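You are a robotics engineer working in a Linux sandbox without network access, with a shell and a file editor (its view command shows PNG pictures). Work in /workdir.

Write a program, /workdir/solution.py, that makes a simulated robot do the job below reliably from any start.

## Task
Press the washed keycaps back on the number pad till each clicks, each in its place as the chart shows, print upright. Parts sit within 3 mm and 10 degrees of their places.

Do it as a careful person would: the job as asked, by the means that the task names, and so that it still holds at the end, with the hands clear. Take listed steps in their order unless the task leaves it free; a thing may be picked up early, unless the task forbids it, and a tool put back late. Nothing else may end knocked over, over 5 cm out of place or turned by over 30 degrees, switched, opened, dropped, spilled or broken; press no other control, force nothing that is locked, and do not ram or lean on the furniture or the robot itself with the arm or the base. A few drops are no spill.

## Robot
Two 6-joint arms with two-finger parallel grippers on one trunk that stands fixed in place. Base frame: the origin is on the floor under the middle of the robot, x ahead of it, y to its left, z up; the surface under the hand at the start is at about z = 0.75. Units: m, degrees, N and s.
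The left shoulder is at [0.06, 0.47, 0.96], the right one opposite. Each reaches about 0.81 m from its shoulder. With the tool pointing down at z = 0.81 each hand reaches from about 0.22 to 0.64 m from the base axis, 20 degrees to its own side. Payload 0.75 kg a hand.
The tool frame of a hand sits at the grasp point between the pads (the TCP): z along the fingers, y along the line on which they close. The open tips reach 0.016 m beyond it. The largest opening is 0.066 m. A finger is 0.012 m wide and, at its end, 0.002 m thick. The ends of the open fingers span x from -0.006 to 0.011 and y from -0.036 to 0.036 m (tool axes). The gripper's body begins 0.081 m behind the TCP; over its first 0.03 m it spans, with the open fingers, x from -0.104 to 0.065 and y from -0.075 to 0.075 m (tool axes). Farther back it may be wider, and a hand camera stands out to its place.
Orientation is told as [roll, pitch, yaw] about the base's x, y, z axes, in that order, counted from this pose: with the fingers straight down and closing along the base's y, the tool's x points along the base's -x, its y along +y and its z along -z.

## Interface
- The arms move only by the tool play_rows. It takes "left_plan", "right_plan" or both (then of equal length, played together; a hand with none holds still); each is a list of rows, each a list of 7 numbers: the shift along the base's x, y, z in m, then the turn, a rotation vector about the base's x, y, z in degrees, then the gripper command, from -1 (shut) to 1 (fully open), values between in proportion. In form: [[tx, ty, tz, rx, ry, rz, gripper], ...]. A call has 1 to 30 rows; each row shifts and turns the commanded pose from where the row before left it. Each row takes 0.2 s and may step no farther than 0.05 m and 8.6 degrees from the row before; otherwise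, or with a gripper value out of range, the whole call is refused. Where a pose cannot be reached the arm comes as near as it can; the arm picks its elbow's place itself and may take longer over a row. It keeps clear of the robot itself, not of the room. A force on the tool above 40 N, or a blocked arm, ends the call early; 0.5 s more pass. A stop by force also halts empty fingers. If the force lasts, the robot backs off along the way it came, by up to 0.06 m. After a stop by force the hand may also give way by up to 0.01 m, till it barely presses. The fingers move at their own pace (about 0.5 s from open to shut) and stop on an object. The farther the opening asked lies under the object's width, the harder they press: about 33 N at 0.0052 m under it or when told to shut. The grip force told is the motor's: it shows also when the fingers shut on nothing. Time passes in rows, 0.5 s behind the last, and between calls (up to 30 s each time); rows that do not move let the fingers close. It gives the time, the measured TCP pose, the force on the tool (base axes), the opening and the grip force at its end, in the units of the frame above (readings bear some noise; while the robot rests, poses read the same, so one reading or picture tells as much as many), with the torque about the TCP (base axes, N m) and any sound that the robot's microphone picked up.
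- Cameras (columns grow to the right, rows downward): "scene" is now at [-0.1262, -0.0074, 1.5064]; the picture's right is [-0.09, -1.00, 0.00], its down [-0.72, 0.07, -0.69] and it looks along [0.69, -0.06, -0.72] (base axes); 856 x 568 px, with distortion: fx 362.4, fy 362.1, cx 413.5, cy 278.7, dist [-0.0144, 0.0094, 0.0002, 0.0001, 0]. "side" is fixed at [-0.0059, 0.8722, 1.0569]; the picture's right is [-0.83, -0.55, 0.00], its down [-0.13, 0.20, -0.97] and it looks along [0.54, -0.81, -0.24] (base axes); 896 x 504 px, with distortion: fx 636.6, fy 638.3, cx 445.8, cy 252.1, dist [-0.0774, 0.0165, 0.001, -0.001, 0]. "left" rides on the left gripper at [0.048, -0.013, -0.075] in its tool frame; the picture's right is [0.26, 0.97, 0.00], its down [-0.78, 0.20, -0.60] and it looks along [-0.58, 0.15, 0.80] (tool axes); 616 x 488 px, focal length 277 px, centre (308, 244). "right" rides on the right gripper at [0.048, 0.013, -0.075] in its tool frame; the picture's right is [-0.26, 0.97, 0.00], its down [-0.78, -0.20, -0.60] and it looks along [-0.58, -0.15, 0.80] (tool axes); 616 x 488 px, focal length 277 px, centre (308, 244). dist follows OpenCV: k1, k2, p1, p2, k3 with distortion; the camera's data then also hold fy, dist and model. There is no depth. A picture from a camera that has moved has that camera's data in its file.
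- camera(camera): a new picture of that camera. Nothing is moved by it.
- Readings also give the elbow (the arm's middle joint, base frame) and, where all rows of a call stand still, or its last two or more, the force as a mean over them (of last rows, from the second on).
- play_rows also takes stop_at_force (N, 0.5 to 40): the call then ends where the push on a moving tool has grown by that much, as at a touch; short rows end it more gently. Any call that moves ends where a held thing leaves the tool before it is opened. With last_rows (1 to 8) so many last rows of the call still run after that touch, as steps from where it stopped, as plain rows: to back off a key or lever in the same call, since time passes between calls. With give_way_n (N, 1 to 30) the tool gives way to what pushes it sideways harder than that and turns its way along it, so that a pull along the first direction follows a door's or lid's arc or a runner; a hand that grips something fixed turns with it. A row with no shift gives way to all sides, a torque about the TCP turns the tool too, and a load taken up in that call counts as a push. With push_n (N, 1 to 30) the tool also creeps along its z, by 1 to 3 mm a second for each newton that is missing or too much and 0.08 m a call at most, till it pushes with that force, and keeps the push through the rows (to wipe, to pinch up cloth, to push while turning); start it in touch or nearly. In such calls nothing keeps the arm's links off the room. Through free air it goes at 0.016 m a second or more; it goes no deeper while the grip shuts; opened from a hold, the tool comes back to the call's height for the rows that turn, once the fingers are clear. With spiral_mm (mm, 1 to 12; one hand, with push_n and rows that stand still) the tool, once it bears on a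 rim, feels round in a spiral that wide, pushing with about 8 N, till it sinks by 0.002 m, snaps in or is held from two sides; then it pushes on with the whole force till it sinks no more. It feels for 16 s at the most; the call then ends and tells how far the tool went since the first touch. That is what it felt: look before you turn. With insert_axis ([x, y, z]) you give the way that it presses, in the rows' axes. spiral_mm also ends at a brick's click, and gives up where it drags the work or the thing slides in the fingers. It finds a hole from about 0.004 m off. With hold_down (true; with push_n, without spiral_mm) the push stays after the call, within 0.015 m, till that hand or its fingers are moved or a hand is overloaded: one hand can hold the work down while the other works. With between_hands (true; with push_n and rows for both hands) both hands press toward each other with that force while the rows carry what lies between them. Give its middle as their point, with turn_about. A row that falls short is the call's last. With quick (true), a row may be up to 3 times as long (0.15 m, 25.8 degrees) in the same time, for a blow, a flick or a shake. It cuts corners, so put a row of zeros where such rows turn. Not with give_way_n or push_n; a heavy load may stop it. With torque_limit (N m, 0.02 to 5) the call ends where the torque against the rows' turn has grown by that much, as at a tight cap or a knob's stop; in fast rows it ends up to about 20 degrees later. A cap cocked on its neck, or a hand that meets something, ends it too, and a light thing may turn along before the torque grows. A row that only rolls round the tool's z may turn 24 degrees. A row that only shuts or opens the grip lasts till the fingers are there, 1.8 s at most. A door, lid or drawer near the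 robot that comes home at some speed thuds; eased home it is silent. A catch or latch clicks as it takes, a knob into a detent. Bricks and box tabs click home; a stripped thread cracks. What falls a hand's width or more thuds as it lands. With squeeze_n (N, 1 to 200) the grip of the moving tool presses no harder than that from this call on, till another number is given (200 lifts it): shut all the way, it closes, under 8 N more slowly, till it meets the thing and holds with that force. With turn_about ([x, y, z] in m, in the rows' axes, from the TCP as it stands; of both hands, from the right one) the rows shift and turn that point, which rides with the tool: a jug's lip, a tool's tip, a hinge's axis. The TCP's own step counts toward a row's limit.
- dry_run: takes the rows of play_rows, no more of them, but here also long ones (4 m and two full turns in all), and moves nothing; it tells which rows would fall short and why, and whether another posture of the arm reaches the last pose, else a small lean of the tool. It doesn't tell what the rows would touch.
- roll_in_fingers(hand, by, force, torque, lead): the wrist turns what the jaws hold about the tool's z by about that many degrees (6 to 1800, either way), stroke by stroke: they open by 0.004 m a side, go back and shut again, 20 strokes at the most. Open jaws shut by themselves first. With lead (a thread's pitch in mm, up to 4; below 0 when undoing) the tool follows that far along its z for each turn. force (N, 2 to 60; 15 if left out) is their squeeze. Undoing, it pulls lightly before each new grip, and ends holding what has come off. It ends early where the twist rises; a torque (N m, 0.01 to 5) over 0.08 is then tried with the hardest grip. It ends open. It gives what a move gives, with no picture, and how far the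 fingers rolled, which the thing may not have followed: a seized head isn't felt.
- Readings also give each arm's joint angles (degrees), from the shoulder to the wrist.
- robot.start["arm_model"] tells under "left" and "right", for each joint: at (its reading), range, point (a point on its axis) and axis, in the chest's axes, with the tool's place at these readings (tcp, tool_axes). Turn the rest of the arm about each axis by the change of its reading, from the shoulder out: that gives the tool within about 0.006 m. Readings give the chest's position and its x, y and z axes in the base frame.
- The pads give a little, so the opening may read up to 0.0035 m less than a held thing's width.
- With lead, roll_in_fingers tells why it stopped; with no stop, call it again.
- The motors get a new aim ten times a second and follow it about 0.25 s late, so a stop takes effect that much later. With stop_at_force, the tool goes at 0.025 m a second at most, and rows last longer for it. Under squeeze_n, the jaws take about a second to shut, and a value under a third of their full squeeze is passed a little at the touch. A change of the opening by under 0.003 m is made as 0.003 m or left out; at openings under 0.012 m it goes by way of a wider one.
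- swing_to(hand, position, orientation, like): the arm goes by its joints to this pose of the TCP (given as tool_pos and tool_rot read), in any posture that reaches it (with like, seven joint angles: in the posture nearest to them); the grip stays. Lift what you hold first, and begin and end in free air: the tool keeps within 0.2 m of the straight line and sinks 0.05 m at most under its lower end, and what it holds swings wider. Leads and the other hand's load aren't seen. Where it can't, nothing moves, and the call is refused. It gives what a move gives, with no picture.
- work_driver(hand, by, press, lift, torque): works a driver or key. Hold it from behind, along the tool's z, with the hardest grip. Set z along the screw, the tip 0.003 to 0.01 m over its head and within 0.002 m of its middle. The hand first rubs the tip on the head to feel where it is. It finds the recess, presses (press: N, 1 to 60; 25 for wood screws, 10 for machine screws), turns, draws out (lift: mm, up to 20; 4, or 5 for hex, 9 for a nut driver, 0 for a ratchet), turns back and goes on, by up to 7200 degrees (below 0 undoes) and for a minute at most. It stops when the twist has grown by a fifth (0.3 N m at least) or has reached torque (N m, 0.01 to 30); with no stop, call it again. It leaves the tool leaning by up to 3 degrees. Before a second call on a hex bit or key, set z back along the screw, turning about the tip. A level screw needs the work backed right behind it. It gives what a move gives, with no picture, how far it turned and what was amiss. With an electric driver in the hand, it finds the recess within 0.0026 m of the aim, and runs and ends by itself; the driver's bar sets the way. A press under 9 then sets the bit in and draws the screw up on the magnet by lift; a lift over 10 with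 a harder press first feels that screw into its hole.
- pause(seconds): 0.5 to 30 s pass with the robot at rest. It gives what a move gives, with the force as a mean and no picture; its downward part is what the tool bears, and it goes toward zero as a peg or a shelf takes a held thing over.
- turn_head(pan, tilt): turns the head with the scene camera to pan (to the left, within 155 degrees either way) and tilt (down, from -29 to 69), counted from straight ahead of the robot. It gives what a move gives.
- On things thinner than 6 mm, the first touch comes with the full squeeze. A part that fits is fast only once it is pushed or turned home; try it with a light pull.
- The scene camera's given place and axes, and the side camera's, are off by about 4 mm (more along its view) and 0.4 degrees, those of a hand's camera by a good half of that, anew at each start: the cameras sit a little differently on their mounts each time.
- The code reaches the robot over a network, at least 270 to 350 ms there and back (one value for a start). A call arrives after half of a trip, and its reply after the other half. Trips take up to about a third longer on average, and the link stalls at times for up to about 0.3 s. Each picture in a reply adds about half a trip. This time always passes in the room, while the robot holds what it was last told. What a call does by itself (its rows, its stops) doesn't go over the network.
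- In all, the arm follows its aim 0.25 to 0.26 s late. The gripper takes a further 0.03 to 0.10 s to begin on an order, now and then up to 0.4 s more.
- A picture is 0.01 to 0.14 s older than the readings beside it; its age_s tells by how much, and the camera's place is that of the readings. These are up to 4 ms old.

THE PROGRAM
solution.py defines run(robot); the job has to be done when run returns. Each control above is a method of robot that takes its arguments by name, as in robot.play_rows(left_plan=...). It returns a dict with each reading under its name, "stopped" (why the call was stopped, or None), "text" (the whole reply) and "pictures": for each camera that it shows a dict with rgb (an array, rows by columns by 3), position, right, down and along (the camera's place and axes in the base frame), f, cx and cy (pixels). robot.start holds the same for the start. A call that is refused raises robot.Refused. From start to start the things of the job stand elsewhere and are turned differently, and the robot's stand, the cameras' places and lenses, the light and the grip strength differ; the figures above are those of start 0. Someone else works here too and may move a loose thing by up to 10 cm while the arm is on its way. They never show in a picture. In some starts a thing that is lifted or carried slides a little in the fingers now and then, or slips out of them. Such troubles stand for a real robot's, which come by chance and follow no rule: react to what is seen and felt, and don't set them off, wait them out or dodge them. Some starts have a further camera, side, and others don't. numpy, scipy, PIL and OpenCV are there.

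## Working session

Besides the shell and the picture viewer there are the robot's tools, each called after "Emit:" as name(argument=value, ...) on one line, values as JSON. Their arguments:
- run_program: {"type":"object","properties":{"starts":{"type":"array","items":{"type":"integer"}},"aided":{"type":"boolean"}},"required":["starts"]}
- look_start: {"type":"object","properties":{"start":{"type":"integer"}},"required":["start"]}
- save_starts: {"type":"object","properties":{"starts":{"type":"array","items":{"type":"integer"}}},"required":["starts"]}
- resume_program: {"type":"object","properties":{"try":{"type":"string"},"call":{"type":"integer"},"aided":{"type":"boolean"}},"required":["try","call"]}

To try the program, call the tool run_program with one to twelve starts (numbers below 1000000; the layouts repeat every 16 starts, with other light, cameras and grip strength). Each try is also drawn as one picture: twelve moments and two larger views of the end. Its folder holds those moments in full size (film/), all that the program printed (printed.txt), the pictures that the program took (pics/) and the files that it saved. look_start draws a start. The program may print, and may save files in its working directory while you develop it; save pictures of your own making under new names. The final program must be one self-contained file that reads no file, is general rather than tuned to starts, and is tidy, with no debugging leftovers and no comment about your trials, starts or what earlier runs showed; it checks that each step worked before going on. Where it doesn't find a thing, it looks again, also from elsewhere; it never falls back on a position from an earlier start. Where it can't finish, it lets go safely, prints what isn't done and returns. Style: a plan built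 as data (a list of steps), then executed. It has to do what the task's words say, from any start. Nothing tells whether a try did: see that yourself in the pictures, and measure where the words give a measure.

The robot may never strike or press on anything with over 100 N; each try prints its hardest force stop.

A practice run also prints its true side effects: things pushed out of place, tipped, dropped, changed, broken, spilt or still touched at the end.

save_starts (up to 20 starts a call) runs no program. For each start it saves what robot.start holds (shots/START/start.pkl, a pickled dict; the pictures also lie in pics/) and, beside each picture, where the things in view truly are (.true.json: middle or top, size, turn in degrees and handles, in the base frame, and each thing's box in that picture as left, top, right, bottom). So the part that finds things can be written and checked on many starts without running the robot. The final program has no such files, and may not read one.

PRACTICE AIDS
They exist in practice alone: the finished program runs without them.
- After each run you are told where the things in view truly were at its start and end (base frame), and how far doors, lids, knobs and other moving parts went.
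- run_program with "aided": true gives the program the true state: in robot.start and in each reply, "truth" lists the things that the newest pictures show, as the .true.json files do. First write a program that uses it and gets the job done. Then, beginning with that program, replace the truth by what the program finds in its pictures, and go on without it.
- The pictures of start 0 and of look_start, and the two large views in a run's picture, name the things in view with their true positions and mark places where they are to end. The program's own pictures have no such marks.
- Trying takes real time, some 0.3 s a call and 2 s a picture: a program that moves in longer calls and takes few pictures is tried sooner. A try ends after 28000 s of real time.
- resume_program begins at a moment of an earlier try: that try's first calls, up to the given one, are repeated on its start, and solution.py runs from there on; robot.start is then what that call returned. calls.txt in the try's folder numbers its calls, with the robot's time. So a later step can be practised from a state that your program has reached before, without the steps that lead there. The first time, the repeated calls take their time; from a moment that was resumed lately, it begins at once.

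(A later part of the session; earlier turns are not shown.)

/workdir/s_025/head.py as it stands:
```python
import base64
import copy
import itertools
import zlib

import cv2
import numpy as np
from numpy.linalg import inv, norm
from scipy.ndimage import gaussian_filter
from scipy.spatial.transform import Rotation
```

```bash
cd /workdir && cat s/head.py s/dbg.py s/geo.py s/parts.py
```

```text
import base64
import collections
import copy
import itertools
import zlib

import cv2
import numpy as np
from numpy.linalg import inv, norm
from scipy.ndimage import gaussian_filter
from scipy.spatial.transform import Rotation
import pickle, builtins, time as _time  #dbg
np.set_printoptions(suppress=True, linewidth=200, precision=2)  #dbg
cv2.setNumThreads(1)  #dbg
_T0 = _time.time()  #dbg
def dbg(*a):  #dbg
    with open('dbg.txt', 'a') as f: builtins.print(*a, file=f)  #dbg
_LOOKS = [0]  #dbg
def log(kind, **kw):  #dbg
    if kind == 'look':  #dbg
        kw['sum'] = int(kw.pop('rgb').sum()); _LOOKS[0] += 1; dbg('    look', _LOOKS[0], kw['hand'], 't=%d' % (_time.time() - _T0))  #dbg
    with open('log.pkl', 'ab') as f: pickle.dump(dict(kind=kind, **kw), f)  #dbg
_CALLS = [0]  #dbg
class Counting:  #dbg
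    def __init__(self, robot): self._r = robot; self.start = robot.start; self.Refused = robot.Refused  #dbg
    def __getattr__(self, name):  #dbg
        def call(**kw):  #dbg
            _CALLS[0] += 1; return getattr(self._r, name)(**kw)  #dbg
        return call  #dbg
def checkpoint(job):  #dbg
    state = {k: v for k, v in job.__dict__.items() if k not in ('robot', 'arms')}  #dbg
    for k, v in state.items():  #dbg
        if isinstance(v, Arm): state[k] = ('ARM', v.hand)  #dbg
        if isinstance(v, dict) and v and isinstance(next(iter(v)), Arm): state[k] = {('ARM', a.hand): p for a, p in v.items()}  #dbg
    arms = [{k: v for k, v in a.__dict__.items() if k not in ('robot', 'reply')} for a in job.arms]  #dbg
    with open('states.pkl', 'ab') as f: f.write(zlib.compress(pickle.dumps((_CALLS[0], state, arms)), 1).hex().encode() + b'\n')  #dbg
    return _CALLS[0]  #dbg
def restore(robot, folder, call):  #dbg
    states = [pickle.loads(zlib.decompress(bytes.fromhex(l))) for l in open('/workdir/runs/%s/states.pkl' % folder)]  #dbg
    _CALLS[0], state, arms = [s for s in states if s[0] == call][-1]  #dbg
    now = robot.start; robot.start = pickle.load(open('/workdir/shots/0/start.pkl', 'rb'))  #dbg
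    job = Job(robot); robot.start = now  #dbg
    for a, d in zip(job.arms, arms): a.__dict__.update(d)  #dbg
    arm = lambda k: job.arms[k[1] == 'right'] if isinstance(k, tuple) and k[:1] == ('ARM',) else k  #dbg
    for k, v in state.items(): setattr(job, k, {arm(a): p for a, p in v.items()} if isinstance(v, dict) else arm(v) if isinstance(v, tuple) and isinstance(v[0], str) else v)  #dbg
    return job  #dbg

# ---------------------------------------------------------------- poses (4 x 4 matrices, mm)

def turn(axis, angle):
    """Turn about a coordinate axis by an angle, or an array of angles, in radians."""
    angle = np.asarray(angle, float)
    pose = np.zeros(angle.shape + (4, 4))
    i, j = (axis + 1) % 3, (axis + 2) % 3
    pose[..., axis, axis] = pose[..., 3, 3] = 1
    pose[..., i, i] = pose[..., j, j] = np.cos(angle)
    pose[..., j, i] = np.sin(angle)
    pose[..., i, j] = -np.sin(angle)
    return pose


def roll(degrees):
    return turn(0, np.radians(degrees))


def pitch(degrees):
    return turn(1, np.radians(degrees))


def yaw(degrees):
    return turn(2, np.radians(degrees))


def shift(x, y, z):
    pose = np.eye(4)
    pose[:3, 3] = x, y, z
    return pose


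def from_vector(vector):
    """Pose from a rotation vector in degrees followed by a shift."""
    pose = shift(*vector[3:])
    pose[:3, :3] = Rotation.from_rotvec(vector[:3], degrees=True).as_matrix()
    return pose


def to_vector(pose):
    return np.r_[Rotation.from_matrix(pose[:3, :3]).as_rotvec(degrees=True), pose[:3, 3]]


def carry(pose, points):
    return points @ pose[:3, :3].T + pose[:3, 3]


def heading(pose):
    return np.degrees(np.arctan2(pose[1, 0], pose[0, 0]))


def angle_between(a, b):
    return np.degrees(np.arccos(np.clip(np.sum(a * b, -1), -1, 1)))


def levelled(pose, z):
    return shift(*pose[:2, 3], z) @ yaw(heading(pose))


def box(xs, ys, zs):
    return np.array(list(itertools.product(xs, ys, zs)), float)


# ---------------------------------------------------------------- the pad and its caps

# The chart: column, row (from the lamp's end), width and height of each key, in keys.
CHART = {
    'lock': (0, 0, 1, 1), 'slash': (1, 0, 1, 1), 'star': (2, 0, 1, 1), 'minus': (3, 0, 1, 1),
    'seven': (0, 1, 1, 1), 'eight': (1, 1, 1, 1), 'nine': (2, 1, 1, 1), 'plus': (3, 1.5, 1, 2),
    'four': (0, 2, 1, 1), 'five': (1, 2, 1, 1), 'six': (2, 2, 1, 1),
    'one': (0, 3, 1, 1), 'two': (1, 3, 1, 1), 'three': (2, 3, 1, 1), 'enter': (3, 3.5, 1, 2),
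    'zero': (0.5, 4, 2, 1), 'dot': (2, 4, 1, 1),
}
GREY_CAPS = ('lock', 'slash', 'star', 'minus', 'plus')  # these have white print
KEY_PITCH = 19.05

# A cap's frame lies in the middle of its top, with y towards the top of the print. Its profile
# is half width, depth under the top and corner radius.
CAP_PROFILE = [(6.45, 0, 1.2), (7.24, 0.89, 1.7), (8.66, 6.56, 1.1), (9.02, 12.36, 1.1)]
CAP_HEIGHT = 12.36

# The pad's frame lies in the middle of the keys, with y towards the lamp. Heights in that frame:
PAD_FOOT, CASE_TOP, STEM_FOOT, STEM_TOP, SEATED_TOP = -21.8, -4.8, 0.9, 4.4, 13.18
CASE = box((-45.75, 45.75), (-55.3, 63.3), (-6.3, PAD_FOOT))


def place(key, z=SEATED_TOP):
    """Where a key belongs, in the pad's frame."""
    column, row = CHART[key][:2]
    return shift((column - 1.5) * KEY_PITCH, (2 - row) * KEY_PITCH, z)


def stretch(key):
    """By how much a cap's half width and half height exceed those of a single key."""
    return (np.array(CHART[key][2:]) - 1) * KEY_PITCH / 2


def cap_shape(key):
    points = []
    for half, depth, radius in CAP_PROFILE:
        for quarter, side in enumerate([(1, 1), (-1, 1), (-1, -1), (1, -1)]):
            for angle in np.radians(90 * quarter + np.array([0, 30, 60, 90])):
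                corner = side * (half - radius + stretch(key))
                points.append([*(corner + radius * np.array([np.cos(angle), np.sin(angle)])), -depth])
    return np.array(points)


SHAPES = {key: cap_shape(key) for key in CHART}


def colour_of(key):
    return 'grey' if key in GREY_CAPS else 'orange' if key == 'enter' else 'cream'


def relief(points, seated):
    """The height of the pad under points in its frame, with a little to spare; beside it, far down."""
    halves, depths, _ = np.transpose(CAP_PROFILE)
    on_case = np.all((points[..., :2] > CASE.min(0)[:2] - 1) & (points[..., :2] < CASE.max(0)[:2] + 1), -1)
    heights = np.where(on_case, CASE_TOP, 2 * PAD_FOOT)
    for key in CHART:
        offsets = abs(points - place(key)[:3, 3])[..., :2]
        if key in seated:
            over = SEATED_TOP - np.interp(np.max(offsets - stretch(key), -1) - 0.5, halves, depths, right=np.inf)
        else:
            over = np.interp(offsets.max(-1), (4, 5, 8), (STEM_TOP, STEM_FOOT, STEM_FOOT), right=-np.inf)
        heights = np.maximum(heights, over)
    return heights


def resting(key, cap, z):
    """The same pose of a cap with its lowest point at a height."""
    return shift(0, 0, z - carry(cap, SHAPES[key])[:, 2].min()) @ cap


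def is_upright(cap):
    return cap[2, 2] > 0.8


def lies(key):
    """The ways in which a cap can rest, around its middle, each with the turn after which it looks the same."""
    centred = shift(0, 0, CAP_HEIGHT / 2)
    if not stretch(key).any():
        return [(centred, 90), (pitch(180) @ centred, 90), (pitch(97) @ centred, 360)]
    return [(centred, 180), (pitch(180) @ centred, 180), (pitch(97) @ centred, 360), (roll(97) @ centred, 360)]


def middle_of(cap):
    return carry(cap, np.array([0, 0, -7]))


def stance(key, cap):
    """The pose that an upright cap in the same place would have. If the cap lies on its side or its back,
    turning it about the y axis of that pose rights it."""
    if is_upright(cap):
        return cap
    across = min(cap[:3, :2].T, key=lambda axis: abs(axis[2]) + 0.1 * abs(axis[0]) - abs(axis @ cap[:3, :2] @ stretch(key)) / 40)
    along = np.cross(across, [0, 0, 1])
    along *= -1 if along @ (cap[:3, 2] - [0.3, 0, 0]) > 0 else 1
    foot = carry(cap, SHAPES[key])[:, 2].min()
    return shift(*middle_of(cap)[:2], foot + CAP_HEIGHT + 1) @ turn(2, np.arctan2(along[1], along[0]))
```

```bash
cd /workdir && cat s/see.py
```

```text
# ---------------------------------------------------------------- measuring in pictures

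FOCAL, CENTRE = 277.3, np.array([307.5, 243.5])
SCALE = 4  # pixels per mm of patterns


class View:
    """A picture of a hand camera, its pose, the table's colour in it, and the pixels that nothing hides."""

    def __init__(self, rgb, pose, white):
        self.rgb, self.white = rgb.astype(np.float32), white
        self.grey = self.rgb @ np.float32([0.5, 0.3, 0.2])
        self.red = self.rgb[..., 0] - self.rgb[..., 1:].mean(2)
        # Shadows blur a cap's outline in brightness, but hardly in hue.
        self.hues = self.rgb @ np.float32([[0.3, 1.5, 1.8], [0.3, 1.5, -1.8], [0.3, -3, 0]])
        self.pose, self.to_camera = pose, inv(pose)
        self.free = np.pad(np.ones(np.subtract(self.grey.shape, 6), np.float32), 3)

    def project(self, pose, points):
        seen = carry(self.to_camera @ pose, points)
        return seen[..., :2] / np.maximum(seen[..., 2:], 5) * FOCAL + CENTRE

    def on_plane(self, pixels, z):
        rays = np.concatenate([(pixels - CENTRE) / FOCAL, np.ones_like(pixels[..., :1])], -1) @ self.pose[:3, :3].T
        return self.pose[:3, 3] + rays * (z - self.pose[2, 3]) / np.minimum(rays[..., 2:], -0.05)

    def sharpness(self, pose):
        """Pixels per mm at a pose."""
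        return FOCAL / max((self.to_camera @ pose)[2, 3], 5)

    def without(self, solids, margin=2):
        """The same view with the outlines of convex solids (pose, points) hidden."""
        view = copy.copy(self)
        view.free = self.free.copy()
        for pose, points in solids:
            hull = cv2.convexHull(np.round(self.project(pose, points)).astype(np.int32))
            cv2.fillConvexPoly(view.free, hull, 0)
            cv2.polylines(view.free, [hull], True, 0, 2 * margin)
        return view

    def shows(self, pixels):
        return sample(self.free, pixels, cv2.INTER_LINEAR) > 0.99


def sample(image, pixels, how=cv2.INTER_CUBIC):
    pixels = pixels.astype(np.float32)
    if pixels.ndim == 2:
        return sample(image, pixels[None], how)[0]
    return cv2.remap(image, pixels, None, how, borderMode=cv2.BORDER_REPLICATE)


def grid(half_x, half_y, scale=SCALE):
    """Points of a level patch, in the order of a picture's pixels."""
    nx, ny = round(half_x * scale), round(half_y * scale)
    x, y = np.meshgrid(np.arange(-nx, nx + 1) / scale, np.arange(ny, -ny - 1, -1) / scale)
    return np.stack([x, y, 0 * x], -1)


def blur(image, sigma):
    return cv2.GaussianBlur(image, (0, 0), sigma) if sigma > 0.2 else image


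def correlate(image, pattern, mask, grain=2.0):
    """Normalised correlation of a masked pattern with every part of an image."""
    mask = mask.astype(np.float32)
    count = mask.sum()
    pattern = ((pattern - (pattern * mask).sum() / count) * mask).astype(np.float32)
    image = image - image.mean()
    match, total, squares = (cv2.matchTemplate(a, b, cv2.TM_CCORR)
                             for a, b in [(image, pattern), (image, mask), (image * image, mask)])
    spread = np.maximum(squares - total ** 2 / count, 0) + grain ** 2 * count
    return match / np.sqrt(spread * (np.sum(pattern ** 2) + 1e-6))


def peak(scores, scale):
    """The best score and its offset from the middle, in mm."""
    i, j = np.unravel_index(scores[1:-1, 1:-1].argmax(), np.subtract(scores.shape, 2))
    p = scores[i:i + 3, j:j + 3]
    mixed = (p[2, 2] + p[0, 0] - p[0, 2] - p[2, 0]) / 4
    bend = np.array([[p[1, 0] - 2 * p[1, 1] + p[1, 2], mixed], [mixed, p[0, 1] - 2 * p[1, 1] + p[2, 1]]])
    slope = np.array([p[1, 2] - p[1, 0], p[2, 1] - p[0, 1]]) / 2
    dx, dy = np.clip(-np.linalg.lstsq(bend, slope, rcond=None)[0], -1, 1)
    return p[1, 1], np.array([j + 1 + dx - (scores.shape[1] - 1) / 2, (scores.shape[0] - 1) / 2 - i - 1 - dy, 0]) / scale


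def outline(view, pose, shape, spacing=2.5):
    """Points along the visible outline of a convex shape, with their pixels and outward normals."""
    corners = view.project(pose, shape)
    first = cv2.convexHull(corners.astype(np.float32), returnPoints=False).ravel()
    second = np.roll(first, -1)
    along = corners[second] - corners[first]
    lengths = np.minimum(norm(along, axis=1), 2000) + 1e-9
    ends = np.cumsum(lengths)
    marks = np.arange(0, ends[-1], spacing)
    side = np.searchsorted(ends, marks)
    share = ((ends[side] - marks) / lengths[side])[:, None]
    points = shape[first[side]] * share + shape[second[side]] * (1 - share)
    pixels = view.project(pose, points)
    normals = along[side, ::-1] * [1, -1] / lengths[side, None]
    normals *= np.sign(np.sum((pixels - corners.mean(0)) * normals, 1))[:, None]
    seen = view.shows(pixels)
    return points[seen], pixels[seen], normals[seen]


def inset(corners, pixels):
    """How far pixels lie inside the convex outline of some corners."""
    hull = cv2.convexHull(corners.astype(np.float32))[:, 0]
    normals = (np.roll(hull, -1, 0) - hull)[:, ::-1] * [-1, 1]
    normals /= norm(normals, axis=1)[:, None] + 1e-9
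    return np.min(pixels @ normals.T - np.sum(hull * normals, 1), -1)


def find_edges(image, pixels, normals, reach, sign=0):
    """The clearest edge within reach along each normal (sign 1: brighter outside) and its strength."""
    steps = np.arange(-reach - 1.5, reach + 1.6, 0.25)
    across = pixels[:, None] + steps[:, None] * normals[:, None]
    profiles = sum(sample(image, across + k * normals[:, None, ::-1] * [1, -1]) for k in (-1, 0, 1)) / 3
    slopes = 4 * gaussian_filter(profiles.reshape(len(pixels), len(steps), -1), (0, 2, 0), (0, 1, 0), mode='nearest')
    strength = sign * slopes.mean(2) if sign else norm(slopes, axis=2)
    rows = np.arange(len(pixels))
    best = (strength * np.exp(-0.5 * (steps / (1.5 * reach)) ** 2))[:, 5:-5].argmax(1) + 5
    for _ in range(3):
        before, here, after = (strength[rows, best + k] for k in (-1, 0, 1))
        best = np.clip(best + (after > here) - (before > here), 4, len(steps) - 5)
    before, here, after = (strength[rows, best + k] for k in (-1, 0, 1))
    offsets = steps[best] + 0.25 * np.clip((before - after) / (2 * (before - 2 * here + after) - 1e-9), -1, 1)
    return offsets, here


def adjust(view, pose, clues, prior, spread):
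    """The pose that best meets the clues and the prior. A clue (points, directions, pixels) says that
    the points show at the pixels as far as the directions go; these are scaled by 1 / error."""
    points, directions, pixels = (np.concatenate(part) for part in zip(*clues))
    weight = np.diag(1 / np.square(spread, dtype=float))
    for _ in range(4):
        relative = view.to_camera @ pose
        seen = carry(relative, points)
        depth = np.maximum(seen[:, 2:], 5)
        misses = np.sum((seen[:, :2] / depth * FOCAL + CENTRE - pixels) * directions, 1)
        pull = np.c_[directions, -np.sum(directions * seen[:, :2] / depth, 1)] * FOCAL / depth @ relative[:3, :3]
        slopes = np.c_[np.radians(np.cross(points, pull)), pull]
        trusted = slopes.T / (1 + (misses / 1.5) ** 2)
        step = np.linalg.solve(trusted @ slopes + weight, trusted @ misses + weight @ to_vector(inv(prior) @ pose))
        pose = pose @ from_vector(-step)
    return pose


def outline_clue(view, pose, shape, reach):
    """The edges found along a shape's outline, and the share of the outline that lies on one."""
    points, pixels, normals = outline(view, pose, shape)
    if len(points) < 8:
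        return (points, normals, pixels), 0.0
    offsets, strength = find_edges(view.hues, pixels, normals, reach)
    trust = np.clip(strength / 10, 0, 1) / max(0.3, reach / 6)
    clue = points, normals * trust[:, None], pixels + (offsets - 0.12)[:, None] * normals
    return clue, np.mean((abs(offsets) < 0.8) & (strength > 3))


# ---------------------------------------------------------------- finding caps

PRINT_HALF = 6.25
SHADE = 1.2 * SCALE  # shadows change more slowly than over this many pixels
INK = np.frombuffer(zlib.decompress(base64.b85decode(''.join(PACKED_LEGENDS.split()))), np.uint8)
LEGENDS = {key: ink.astype(np.float32) * (0.25 if key in GREY_CAPS else -0.16)
           for key, ink in zip(CHART, INK.reshape(-1, 51, 51))}


def print_middle(key):
    """The middle of the square that holds the print, which on long caps is at the left or top end."""
    return shift(*stretch(key) * [-1, 1], 0)


def legend(key, sharpness, scale=SCALE):
    """A cap's print as it looks in a picture with that many pixels per mm."""
    softer = 0.55 * np.sqrt(max(min(sharpness, scale) ** -2 - 3.0 ** -2, 0))
    return sample(blur(LEGENDS[key], softer * SCALE), 25 + grid(PRINT_HALF, PRINT_HALF, scale)[..., :2] * [SCALE, -SCALE])


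def evened(patch, seen):
    """The seen pixels of a patch, with the shadows taken out."""
    weights = seen.astype(np.float32)
    return (patch * blur(weights, SHADE) / (blur(patch * weights, SHADE) + 1e-6) - 1)[seen]


def legend_clue(view, key, pose):
    """What the print says about a cap's pose, and how well it matches there."""
    points = carry(print_middle(key), grid(PRINT_HALF, PRINT_HALF))
    pixels = view.project(pose, points)
    seen = view.shows(pixels) & (inset(view.project(pose, SHAPES[key]), pixels) > 1.5)
    pattern = legend(key, view.sharpness(pose))
    if abs(pattern[seen]).sum() < 0.4 * abs(pattern).sum():
        return (np.zeros((0, 3)), np.zeros((0, 2)), np.zeros((0, 2))), 0.0
    image, ink = evened(sample(view.grey, pixels), seen), evened(1 + pattern, seen)
    match = image @ ink / np.sqrt((image @ image + 1e-4 * len(image)) * (ink @ ink))
    contrast = abs(pattern).max()
    misses = (image / max(image @ ink / (ink @ ink), 0.2) - ink) / contrast
    steps = np.array([pixels[26, 25] - pixels[25, 25], pixels[25, 26] - pixels[25, 25]])
    slopes = np.stack(np.gradient(pattern / contrast / blur(1 + pattern, SHADE)), -1)[seen]
    steep = norm(slopes, axis=1) > 0.05
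    slopes = slopes[steep] @ np.linalg.pinv(steps).T
    targets = pixels[seen][steep] - slopes * (misses[steep] / (np.sum(slopes ** 2, 1) + 1e-9))[:, None]
    return (points[seen][steep], slopes / 0.25, targets), match


def fit_cap(view, key, pose, prior, spread):
    """Refine a cap's pose, at first without changing its height much. Gives the pose, the match of the
    print and that of the outline."""
    for reach in (4, 4, 3, 2, 1.5, 1.5):
        ink, match = legend_clue(view, key, pose)
        edges, share = outline_clue(view, pose, SHAPES[key], reach)
        pose = adjust(view, pose, [ink, edges], prior, np.minimum(spread, [90, 90, 90, 90, 90, 1 if reach > 3 else 90]))
    return pose, match, share


def scan(view, image, patterns, near, radius, scale, angles):
    """Search an image for square patterns, in the plane of a pose and within a radius of it.
    Gives for each pattern its distinct likely poses, the best first."""
    size = len(patterns[0])
    points = grid(radius + size / scale / 2, radius + size / scale / 2, scale)
    inner = np.s_[size // 2:-(size // 2), size // 2:-(size // 2)]
    within = norm(points[inner], axis=2) <= radius
    image = blur(image, 0.4 * view.sharpness(near) / scale)
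    hints = [[] for _ in patterns]
    for angle in angles:
        frame = near @ yaw(angle)
        pixels = view.project(frame, points)
        patch = sample(image, pixels, cv2.INTER_LINEAR)
        mean, squares, seen = (cv2.blur(a, (size, size))[inner]
                               for a in (patch, patch * patch, view.shows(pixels).astype(np.float32)))
        weight = within * (seen > 0.55) / np.sqrt(np.maximum(squares - mean ** 2, 0) + 16)
        for pattern, found in zip(patterns, hints):
            pattern = ((pattern - pattern.mean()) / (pattern.std() * pattern.size)).astype(np.float32)
            _, score, _, (j, i) = cv2.minMaxLoc(cv2.matchTemplate(patch, pattern, cv2.TM_CCORR) * weight)
            found.append((score, frame @ shift(*points[inner][i, j])))
    result = []
    for found in hints:
        result.append([])
        for score, pose in sorted(found, key=lambda hint: -hint[0])[:20]:
            if score > 0.35 and all(norm(to_vector(inv(other) @ pose) / [25, 25, 25, 6, 6, 6]) > 1 for _, other in result[-1]):
                result[-1].append((score, pose))
    return result


def legend_hints(view, keys, near, radius, swing=180):
    """Likely keys and their poses by the print alone, the best first."""
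    patterns = [legend(key, view.sharpness(near), 2) for key in keys]
    found = scan(view, view.grey, patterns, near, radius + 10, 2, np.arange(-swing, swing + 1, 10)[:36])
    hints = [(score, key, pose @ inv(print_middle(key)))
             for key, poses in zip(keys, found) for score, pose in poses[:6 if key in GREY_CAPS else 2]]
    return [(key, pose) for _, key, pose in sorted(hints, key=lambda hint: -hint[0])]


def read_print(view, key, pose):
    """The print that best matches on a cap of this key's colour and shape: its match, key and quarter turn."""
    return max((fit_print(view, other, pose @ yaw(quarter), (0.1, 0.1, 1, 0.5, 0.5, 0.1), 3)[1], other, quarter)
               for other in CHART for quarter in range(0, 360, 90)
               if colour_of(other) == colour_of(key) and np.all(np.roll(stretch(other), quarter // 90) == stretch(key)))


def find_caps(view, keys, near, radius, swing=180, spread=(3, 3, 30, 30, 30, 10)):
    """Poses of the face-up caps within a radius of a pose and turned from it by swing degrees at most."""
    fits = []
    for key, hint in legend_hints(view, keys, near, radius, swing):
        if any(quality > 1.2 and (key == other or norm((pose - hint)[:2, 3]) < 15) for quality, other, pose, _, _ in fits):
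            continue
        pose, match, share = fit_cap(view, key, hint, hint, spread)
        if (match > 0.72 and share > 0.5 and angle_between(pose[:3, 2], near[:3, 2]) < 4 * spread[0]
                and abs(pose[2, 3] - near[2, 3]) < 18 and (match > 0.92 or read_print(view, key, pose)[1:] == (key, 0))):
            fits.append((match + 0.3 * share, key, pose, match, share))
    found = {}
    for _, key, pose, match, share in sorted(fits, key=lambda fit: -fit[0]):
        if key not in found and all(norm((other - pose)[:2, 3]) > 15 for other in found.values()):
            found[key] = pose
            dbg('      found', key, 'match %.2f share %.2f sharp %.1f' % (match, share, view.sharpness(pose)), to_vector(pose))  #dbg
    return found


def fit_print(view, key, pose, spread, rounds=5):
    """Refine a cap's pose by its print alone. Gives the pose and the match."""
    prior = pose
    for _ in range(rounds):
        ink, match = legend_clue(view, key, pose)
        pose = adjust(view, pose, [ink], prior, spread)
    return pose, match


# ---------------------------------------------------------------- finding caps that have tumbled

def likeness(view, key):
    """How much each pixel has a cap's colour, from 0 to 1. Shadows hardly change how warm a colour is."""
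    logs = np.log(blur(view.rgb / view.white, 0.7) + 0.04)
    warmth, light = logs @ [0.5, 0.5, -1], logs.mean(2)
    tests = {'grey': [(-light - 0.4) / 0.25, (warmth + 0.23) / 0.12, (0.12 - warmth) / 0.05],
             'cream': [(warmth - 0.03) / 0.09, (0.5 - warmth) / 0.1], 'orange': [(warmth - 0.3) / 0.2]}
    return (np.clip(np.min(tests[colour_of(key)], 0), 0, 1) * view.free).astype(np.float32)


def blobs(view, key, point, radius):
    """Points of the table, within a radius of one, where something has a cap's colour and about its size."""
    points = grid(radius + 20, radius + 20, 0.5) + [*point, TABLE + 10]
    patch = sample(blur(likeness(view, key), 1), view.project(np.eye(4), points), cv2.INTER_LINEAR)
    standing_out = blur(patch, 2.5) - blur(patch, 9)
    peaks = (standing_out == cv2.dilate(standing_out, np.ones((9, 9)))) & (standing_out > 0.25)
    return sorted((peak for peak in points[peaks, :2] if norm(peak - point) < radius), key=lambda peak: norm(peak - point))


def silhouette(view, colour, pose, shape, reach):
    """How well a shape's outline parts a colour from the others, and its level shift, within reach pixels,
    by which it does so best."""
    corners = view.project(pose, shape)
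    spans = [np.arange(low - 8 - reach, high + 8 + reach) for low, high in zip(corners.min(0), corners.max(0))]
    pixels = np.stack(np.meshgrid(*spans), -1)
    depth = inset(corners, pixels[reach:-reach, reach:-reach])
    inner, outer = (np.maximum(np.tanh(side * depth), 0) * np.exp(-abs(depth) / 3) for side in (1, -1))
    weights = (inner / inner.sum() - outer / outer.sum()).astype(np.float32)
    _, score, _, best = cv2.minMaxLoc(cv2.matchTemplate(sample(colour, pixels, cv2.INTER_LINEAR), weights, cv2.TM_CCORR))
    middle = carry(pose, shape.mean(0))
    return score, shift(*view.on_plane(view.project(pose, shape.mean(0)) + best - reach, middle[2]) - middle)


def fit_lying(view, key, cap, spread):
    """Refine by its outline the pose of a cap that rests on a level face. Gives the pose and how well it fits."""
    prior = frame = shift(*middle_of(cap))
    lie = inv(frame) @ cap
    for reach in (4, 3, 3, 2, 1.5, 1.5):
        edges, share = outline_clue(view, frame, carry(lie, SHAPES[key]), reach)
        frame = adjust(view, frame, [edges], prior, (1.5, 1.5, 15, spread, spread, spread))
    return frame @ lie, share


def follow_lying(view, key, cap, reach):
    """The pose of a tumbled cap that shows within reach pixels of a known pose, or None."""
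    score, moved = silhouette(view, likeness(view, key), cap, SHAPES[key], reach)
    cap, share = fit_lying(view, key, moved @ cap, reach / 6)
    dbg('      follow %.2f %.2f' % (score, share), moved[:2, 3], to_vector(cap))  #dbg
    return cap if score > 0.35 and share > 0.5 else None


def find_lying(view, key, point):
    """The cap of this key's colour and shape at a point of the table, whichever face it rests on, as {key: pose}.
    If its print does not show, it is taken for this key."""
    colour, hints, fits = likeness(view, key), [], []
    for lie, period in lies(key):
        poses = [resting(key, shift(*point, 0) @ yaw(angle) @ lie, TABLE + 2) for angle in range(0, period, 15)]
        scores, shifts = zip(*[silhouette(view, colour, pose, SHAPES[key], 20) for pose in poses])
        hints += [(scores[i] + is_upright(pose), shifts[i] @ pose) for i, pose in enumerate(poses)
                  if scores[i] >= max(scores[i - 1], scores[(i + 1) % len(poses)], 0.35)]
    for _, hint in sorted(hints, key=lambda hint: -hint[0])[:7]:
        pose, share = fit_lying(view, key, hint, 6)
        if is_upright(pose):
            _, other, quarter = read_print(view, key, pose)
            pose, match, _ = fit_cap(view, other, pose @ yaw(quarter), pose @ yaw(quarter), (3, 3, 10, 5, 5, 5))
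            dbg('      reads', other, '%.2f' % match)  #dbg
            if match > 0.72:
                return {other: pose}
        elif share > 0.6:
            fits.append((silhouette(view, colour, pose, SHAPES[key], 1)[0] + 0.3 * share, pose))
    score, pose = max(fits, key=lambda fit: fit[0], default=(0, None))
    dbg('      lying', key, *['| %.2f t%d h%d z%d' % (a, angle_between(p[:3, 2], np.eye(3)[2]), heading(stance(key, p)), carry(p, SHAPES[key])[:, 2].min()) for a, p in sorted(fits, key=lambda fit: -fit[0])[:3]])  #dbg
    return {key: pose} if score > 0.78 else {}


# ---------------------------------------------------------------- finding the pad

STEM_HALF = 5.5


def stem(eye):
    """How red a bare switch looks from a point, in the plane of the foot of its cross."""
    x, y, _ = np.moveaxis(grid(STEM_HALF, STEM_HALF, 2 * SCALE), -1, 0)

    def cross(height):
        a, b = abs(x + height * eye[0] / eye[2]), abs(y + height * eye[1] / eye[2])
        return (np.maximum(a, b) < 2.05) & (np.minimum(a, b) < 0.6)

    look = np.clip((3.6 - abs(x)) * 8 + 0.5, 0, 1) * np.clip((2.8 - abs(y)) * 8 + 0.5, 0, 1)
    look[np.any([cross(height) for height in np.linspace(0, STEM_TOP - STEM_FOOT, 10)], 0)] = 0.35
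    look[cross(STEM_TOP - STEM_FOOT)] = 1
    return blur(look, 2.5)[::2, ::2]


def seated_solids(pad, seated):
    return [(pad @ place(key), SHAPES[key]) for key in seated]


def key_marks(view, pad, seated, reach):
    """For each key in sight: how well its print or its stem matches, a point of it and its pixel."""
    between = view.without(seated_solids(pad, seated), 1)
    marks = {}
    for key in CHART:
        if key in seated:
            frame, half, source, image = place(key) @ print_middle(key), PRINT_HALF, view, view.grey
        else:
            frame, half, source, image = place(key, STEM_FOOT), STEM_HALF, between, view.red
        pose = pad @ frame
        seen = source.shows(view.project(pose, grid(half, half)))
        if seen.mean() < 0.5:
            continue
        pattern = legend(key, view.sharpness(pose)) if key in seated else stem((inv(pose) @ view.pose)[:3, 3])
        if abs(pattern[seen]).sum() > 0.85 * abs(pattern).sum():
            patch = sample(image, view.project(pose, grid(half + reach, half + reach)))
            score, offset = peak(correlate(patch, pattern, seen), SCALE)
            marks[key] = score, frame[:3, 3], view.project(pose, offset)
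    return marks


def fit_pad(view, pad, seated, spread=(2, 2, 4, 6, 6, 6), reach=6):
    """Refine the pad's pose. Gives the pose and how many keys bear it out, or 0 if the pad is not there."""
    prior = pad
    for reach, error in ((reach, 1.5), (2, 0.4), (1, 0.15)):
        marks = key_marks(view, pad, seated, reach)
        good = [mark for mark in marks.values() if mark[0] > 0.7]
        if not good:
            return pad, 0
        clues = [(np.array([point, point]), np.eye(2) / error, np.array([pixel, pixel])) for _, point, pixel in good]
        pad = adjust(view, pad, clues, prior, spread)
    misses = np.array([norm(view.project(pad, point) - pixel) for _, point, pixel in good])
    agreed = np.sum(misses < 1)
    _, pixels, normals = outline(view.without(seated_solids(pad, seated)), pad, CASE, 6)
    on_edge = find_edges(view.rgb, pixels, normals, 2 * view.sharpness(pad))[1] > 8 if len(pixels) > 20 else [True]
    dbg('      pad', agreed, 'of', len(marks), 'score %.2f miss %.2f edge %.2f/%d' % (np.median([m[0] for m in good]), np.median(misses), np.mean(on_edge), len(pixels)), to_vector(inv(prior) @ pad))  #dbg
    return pad, agreed * (agreed >= 0.6 * len(marks) and np.mean(on_edge) > 0.6)


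def find_pad(view, near, radius, seated):
    """The pad's pose, searched for within a radius of a pose, or None."""
    hints = []
    bare = [key for key in CHART if key not in seated]
    if len(bare) > 5:
        points = grid(50, 50, 0.6)
        spots = sum(np.exp(-np.sum((points - place(key, 0)[:3, 3]) ** 2, -1) / 25) for key in bare)
        crimson = np.maximum(view.red - abs(view.rgb[..., 1] - view.rgb[..., 2]), 0)
        hints += [pose for _, pose in scan(view, crimson, [spots], near, radius, 0.6, range(0, 360, 4))[0][:4]]
    if seated:
        boldest = sorted(seated, key=lambda key: (key in GREY_CAPS, -abs(LEGENDS[key]).sum()))[:6]
        for key, pose in legend_hints(view, boldest, near @ shift(0, 0, SEATED_TOP), radius + 45)[:6]:
            hints.append(fit_print(view, key, pose, (1, 1, 20, 20, 20, 5))[0] @ inv(place(key)))
    fits = [fit_pad(view, hint, seated, (3, 3, 10, 20, 20, 10)) for hint in hints]
    pad, count = max(fits, key=lambda fit: fit[1], default=(None, 0))
    return pad if count >= 7 else None


def oddness(view, key, pad, seated, caps):
    """How much each pixel speaks for (1) or against (-1) a stray cap, given the pad and the known caps."""
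    alike = [(pose, SHAPES[other]) for other, pose in (caps | {other: pad @ place(other) for other in seated}).items()
             if colour_of(other) == colour_of(key)]
    colour = likeness(view, key)
    unexplained = view.without(alike + [(pad, CASE), (pad @ shift(0, 0, 2), CASE)] * (key in GREY_CAPS), 3).free
    evidence = (colour * (1 + unexplained) - 1) * view.free
    for score, point, _ in key_marks(view, pad, seated, 1).values():
        middle = np.round(view.project(pad, point)).astype(int).tolist()
        cv2.circle(evidence, middle, round(5 * view.sharpness(pad)), float(np.clip(5 * (0.7 - score), -1, 1)), -1)
    return evidence


def find_stray(sights, key, points, seated, caps):
    """Which of some points in the pad's frame is the middle of a stray cap, or None.
    The sights are views from several sides, each with the pad's pose in it."""
    scores = np.mean([sample(blur(oddness(view, key, pad, seated, caps), 4 * view.sharpness(pad)),
                             view.project(pad, points), cv2.INTER_LINEAR) for view, pad in sights], 0)
    best = scores > scores.max() - 0.05
    best &= norm(points - points.reshape(-1, 3)[scores.argmax()], axis=-1) < 20
    dbg('      stray %.2f' % scores.max(), points[best].mean(0))  #dbg
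    return points[best].mean(0) if scores.max() > 0.1 else None


def height_on_stem(view, key, pad):
    """How high over its seat a cap lies loose on its stem, or None if it is not on it."""
    near = pad @ place(key, SEATED_TOP + 2)
    cap, match, share = fit_cap(view, key, near, near, (8, 8, 5, 1.5, 1.5, 2))
    off = to_vector(inv(pad @ place(key)) @ cap)
    dbg('    ON STEM %.2f %.2f' % (match, share), off)  #dbg
    if match > 0.7 and norm(off[:3]) < 15 and norm(off[3:5]) < 2.5 and off[5] < 6:
        return np.clip(off[5], 1, 4)
```

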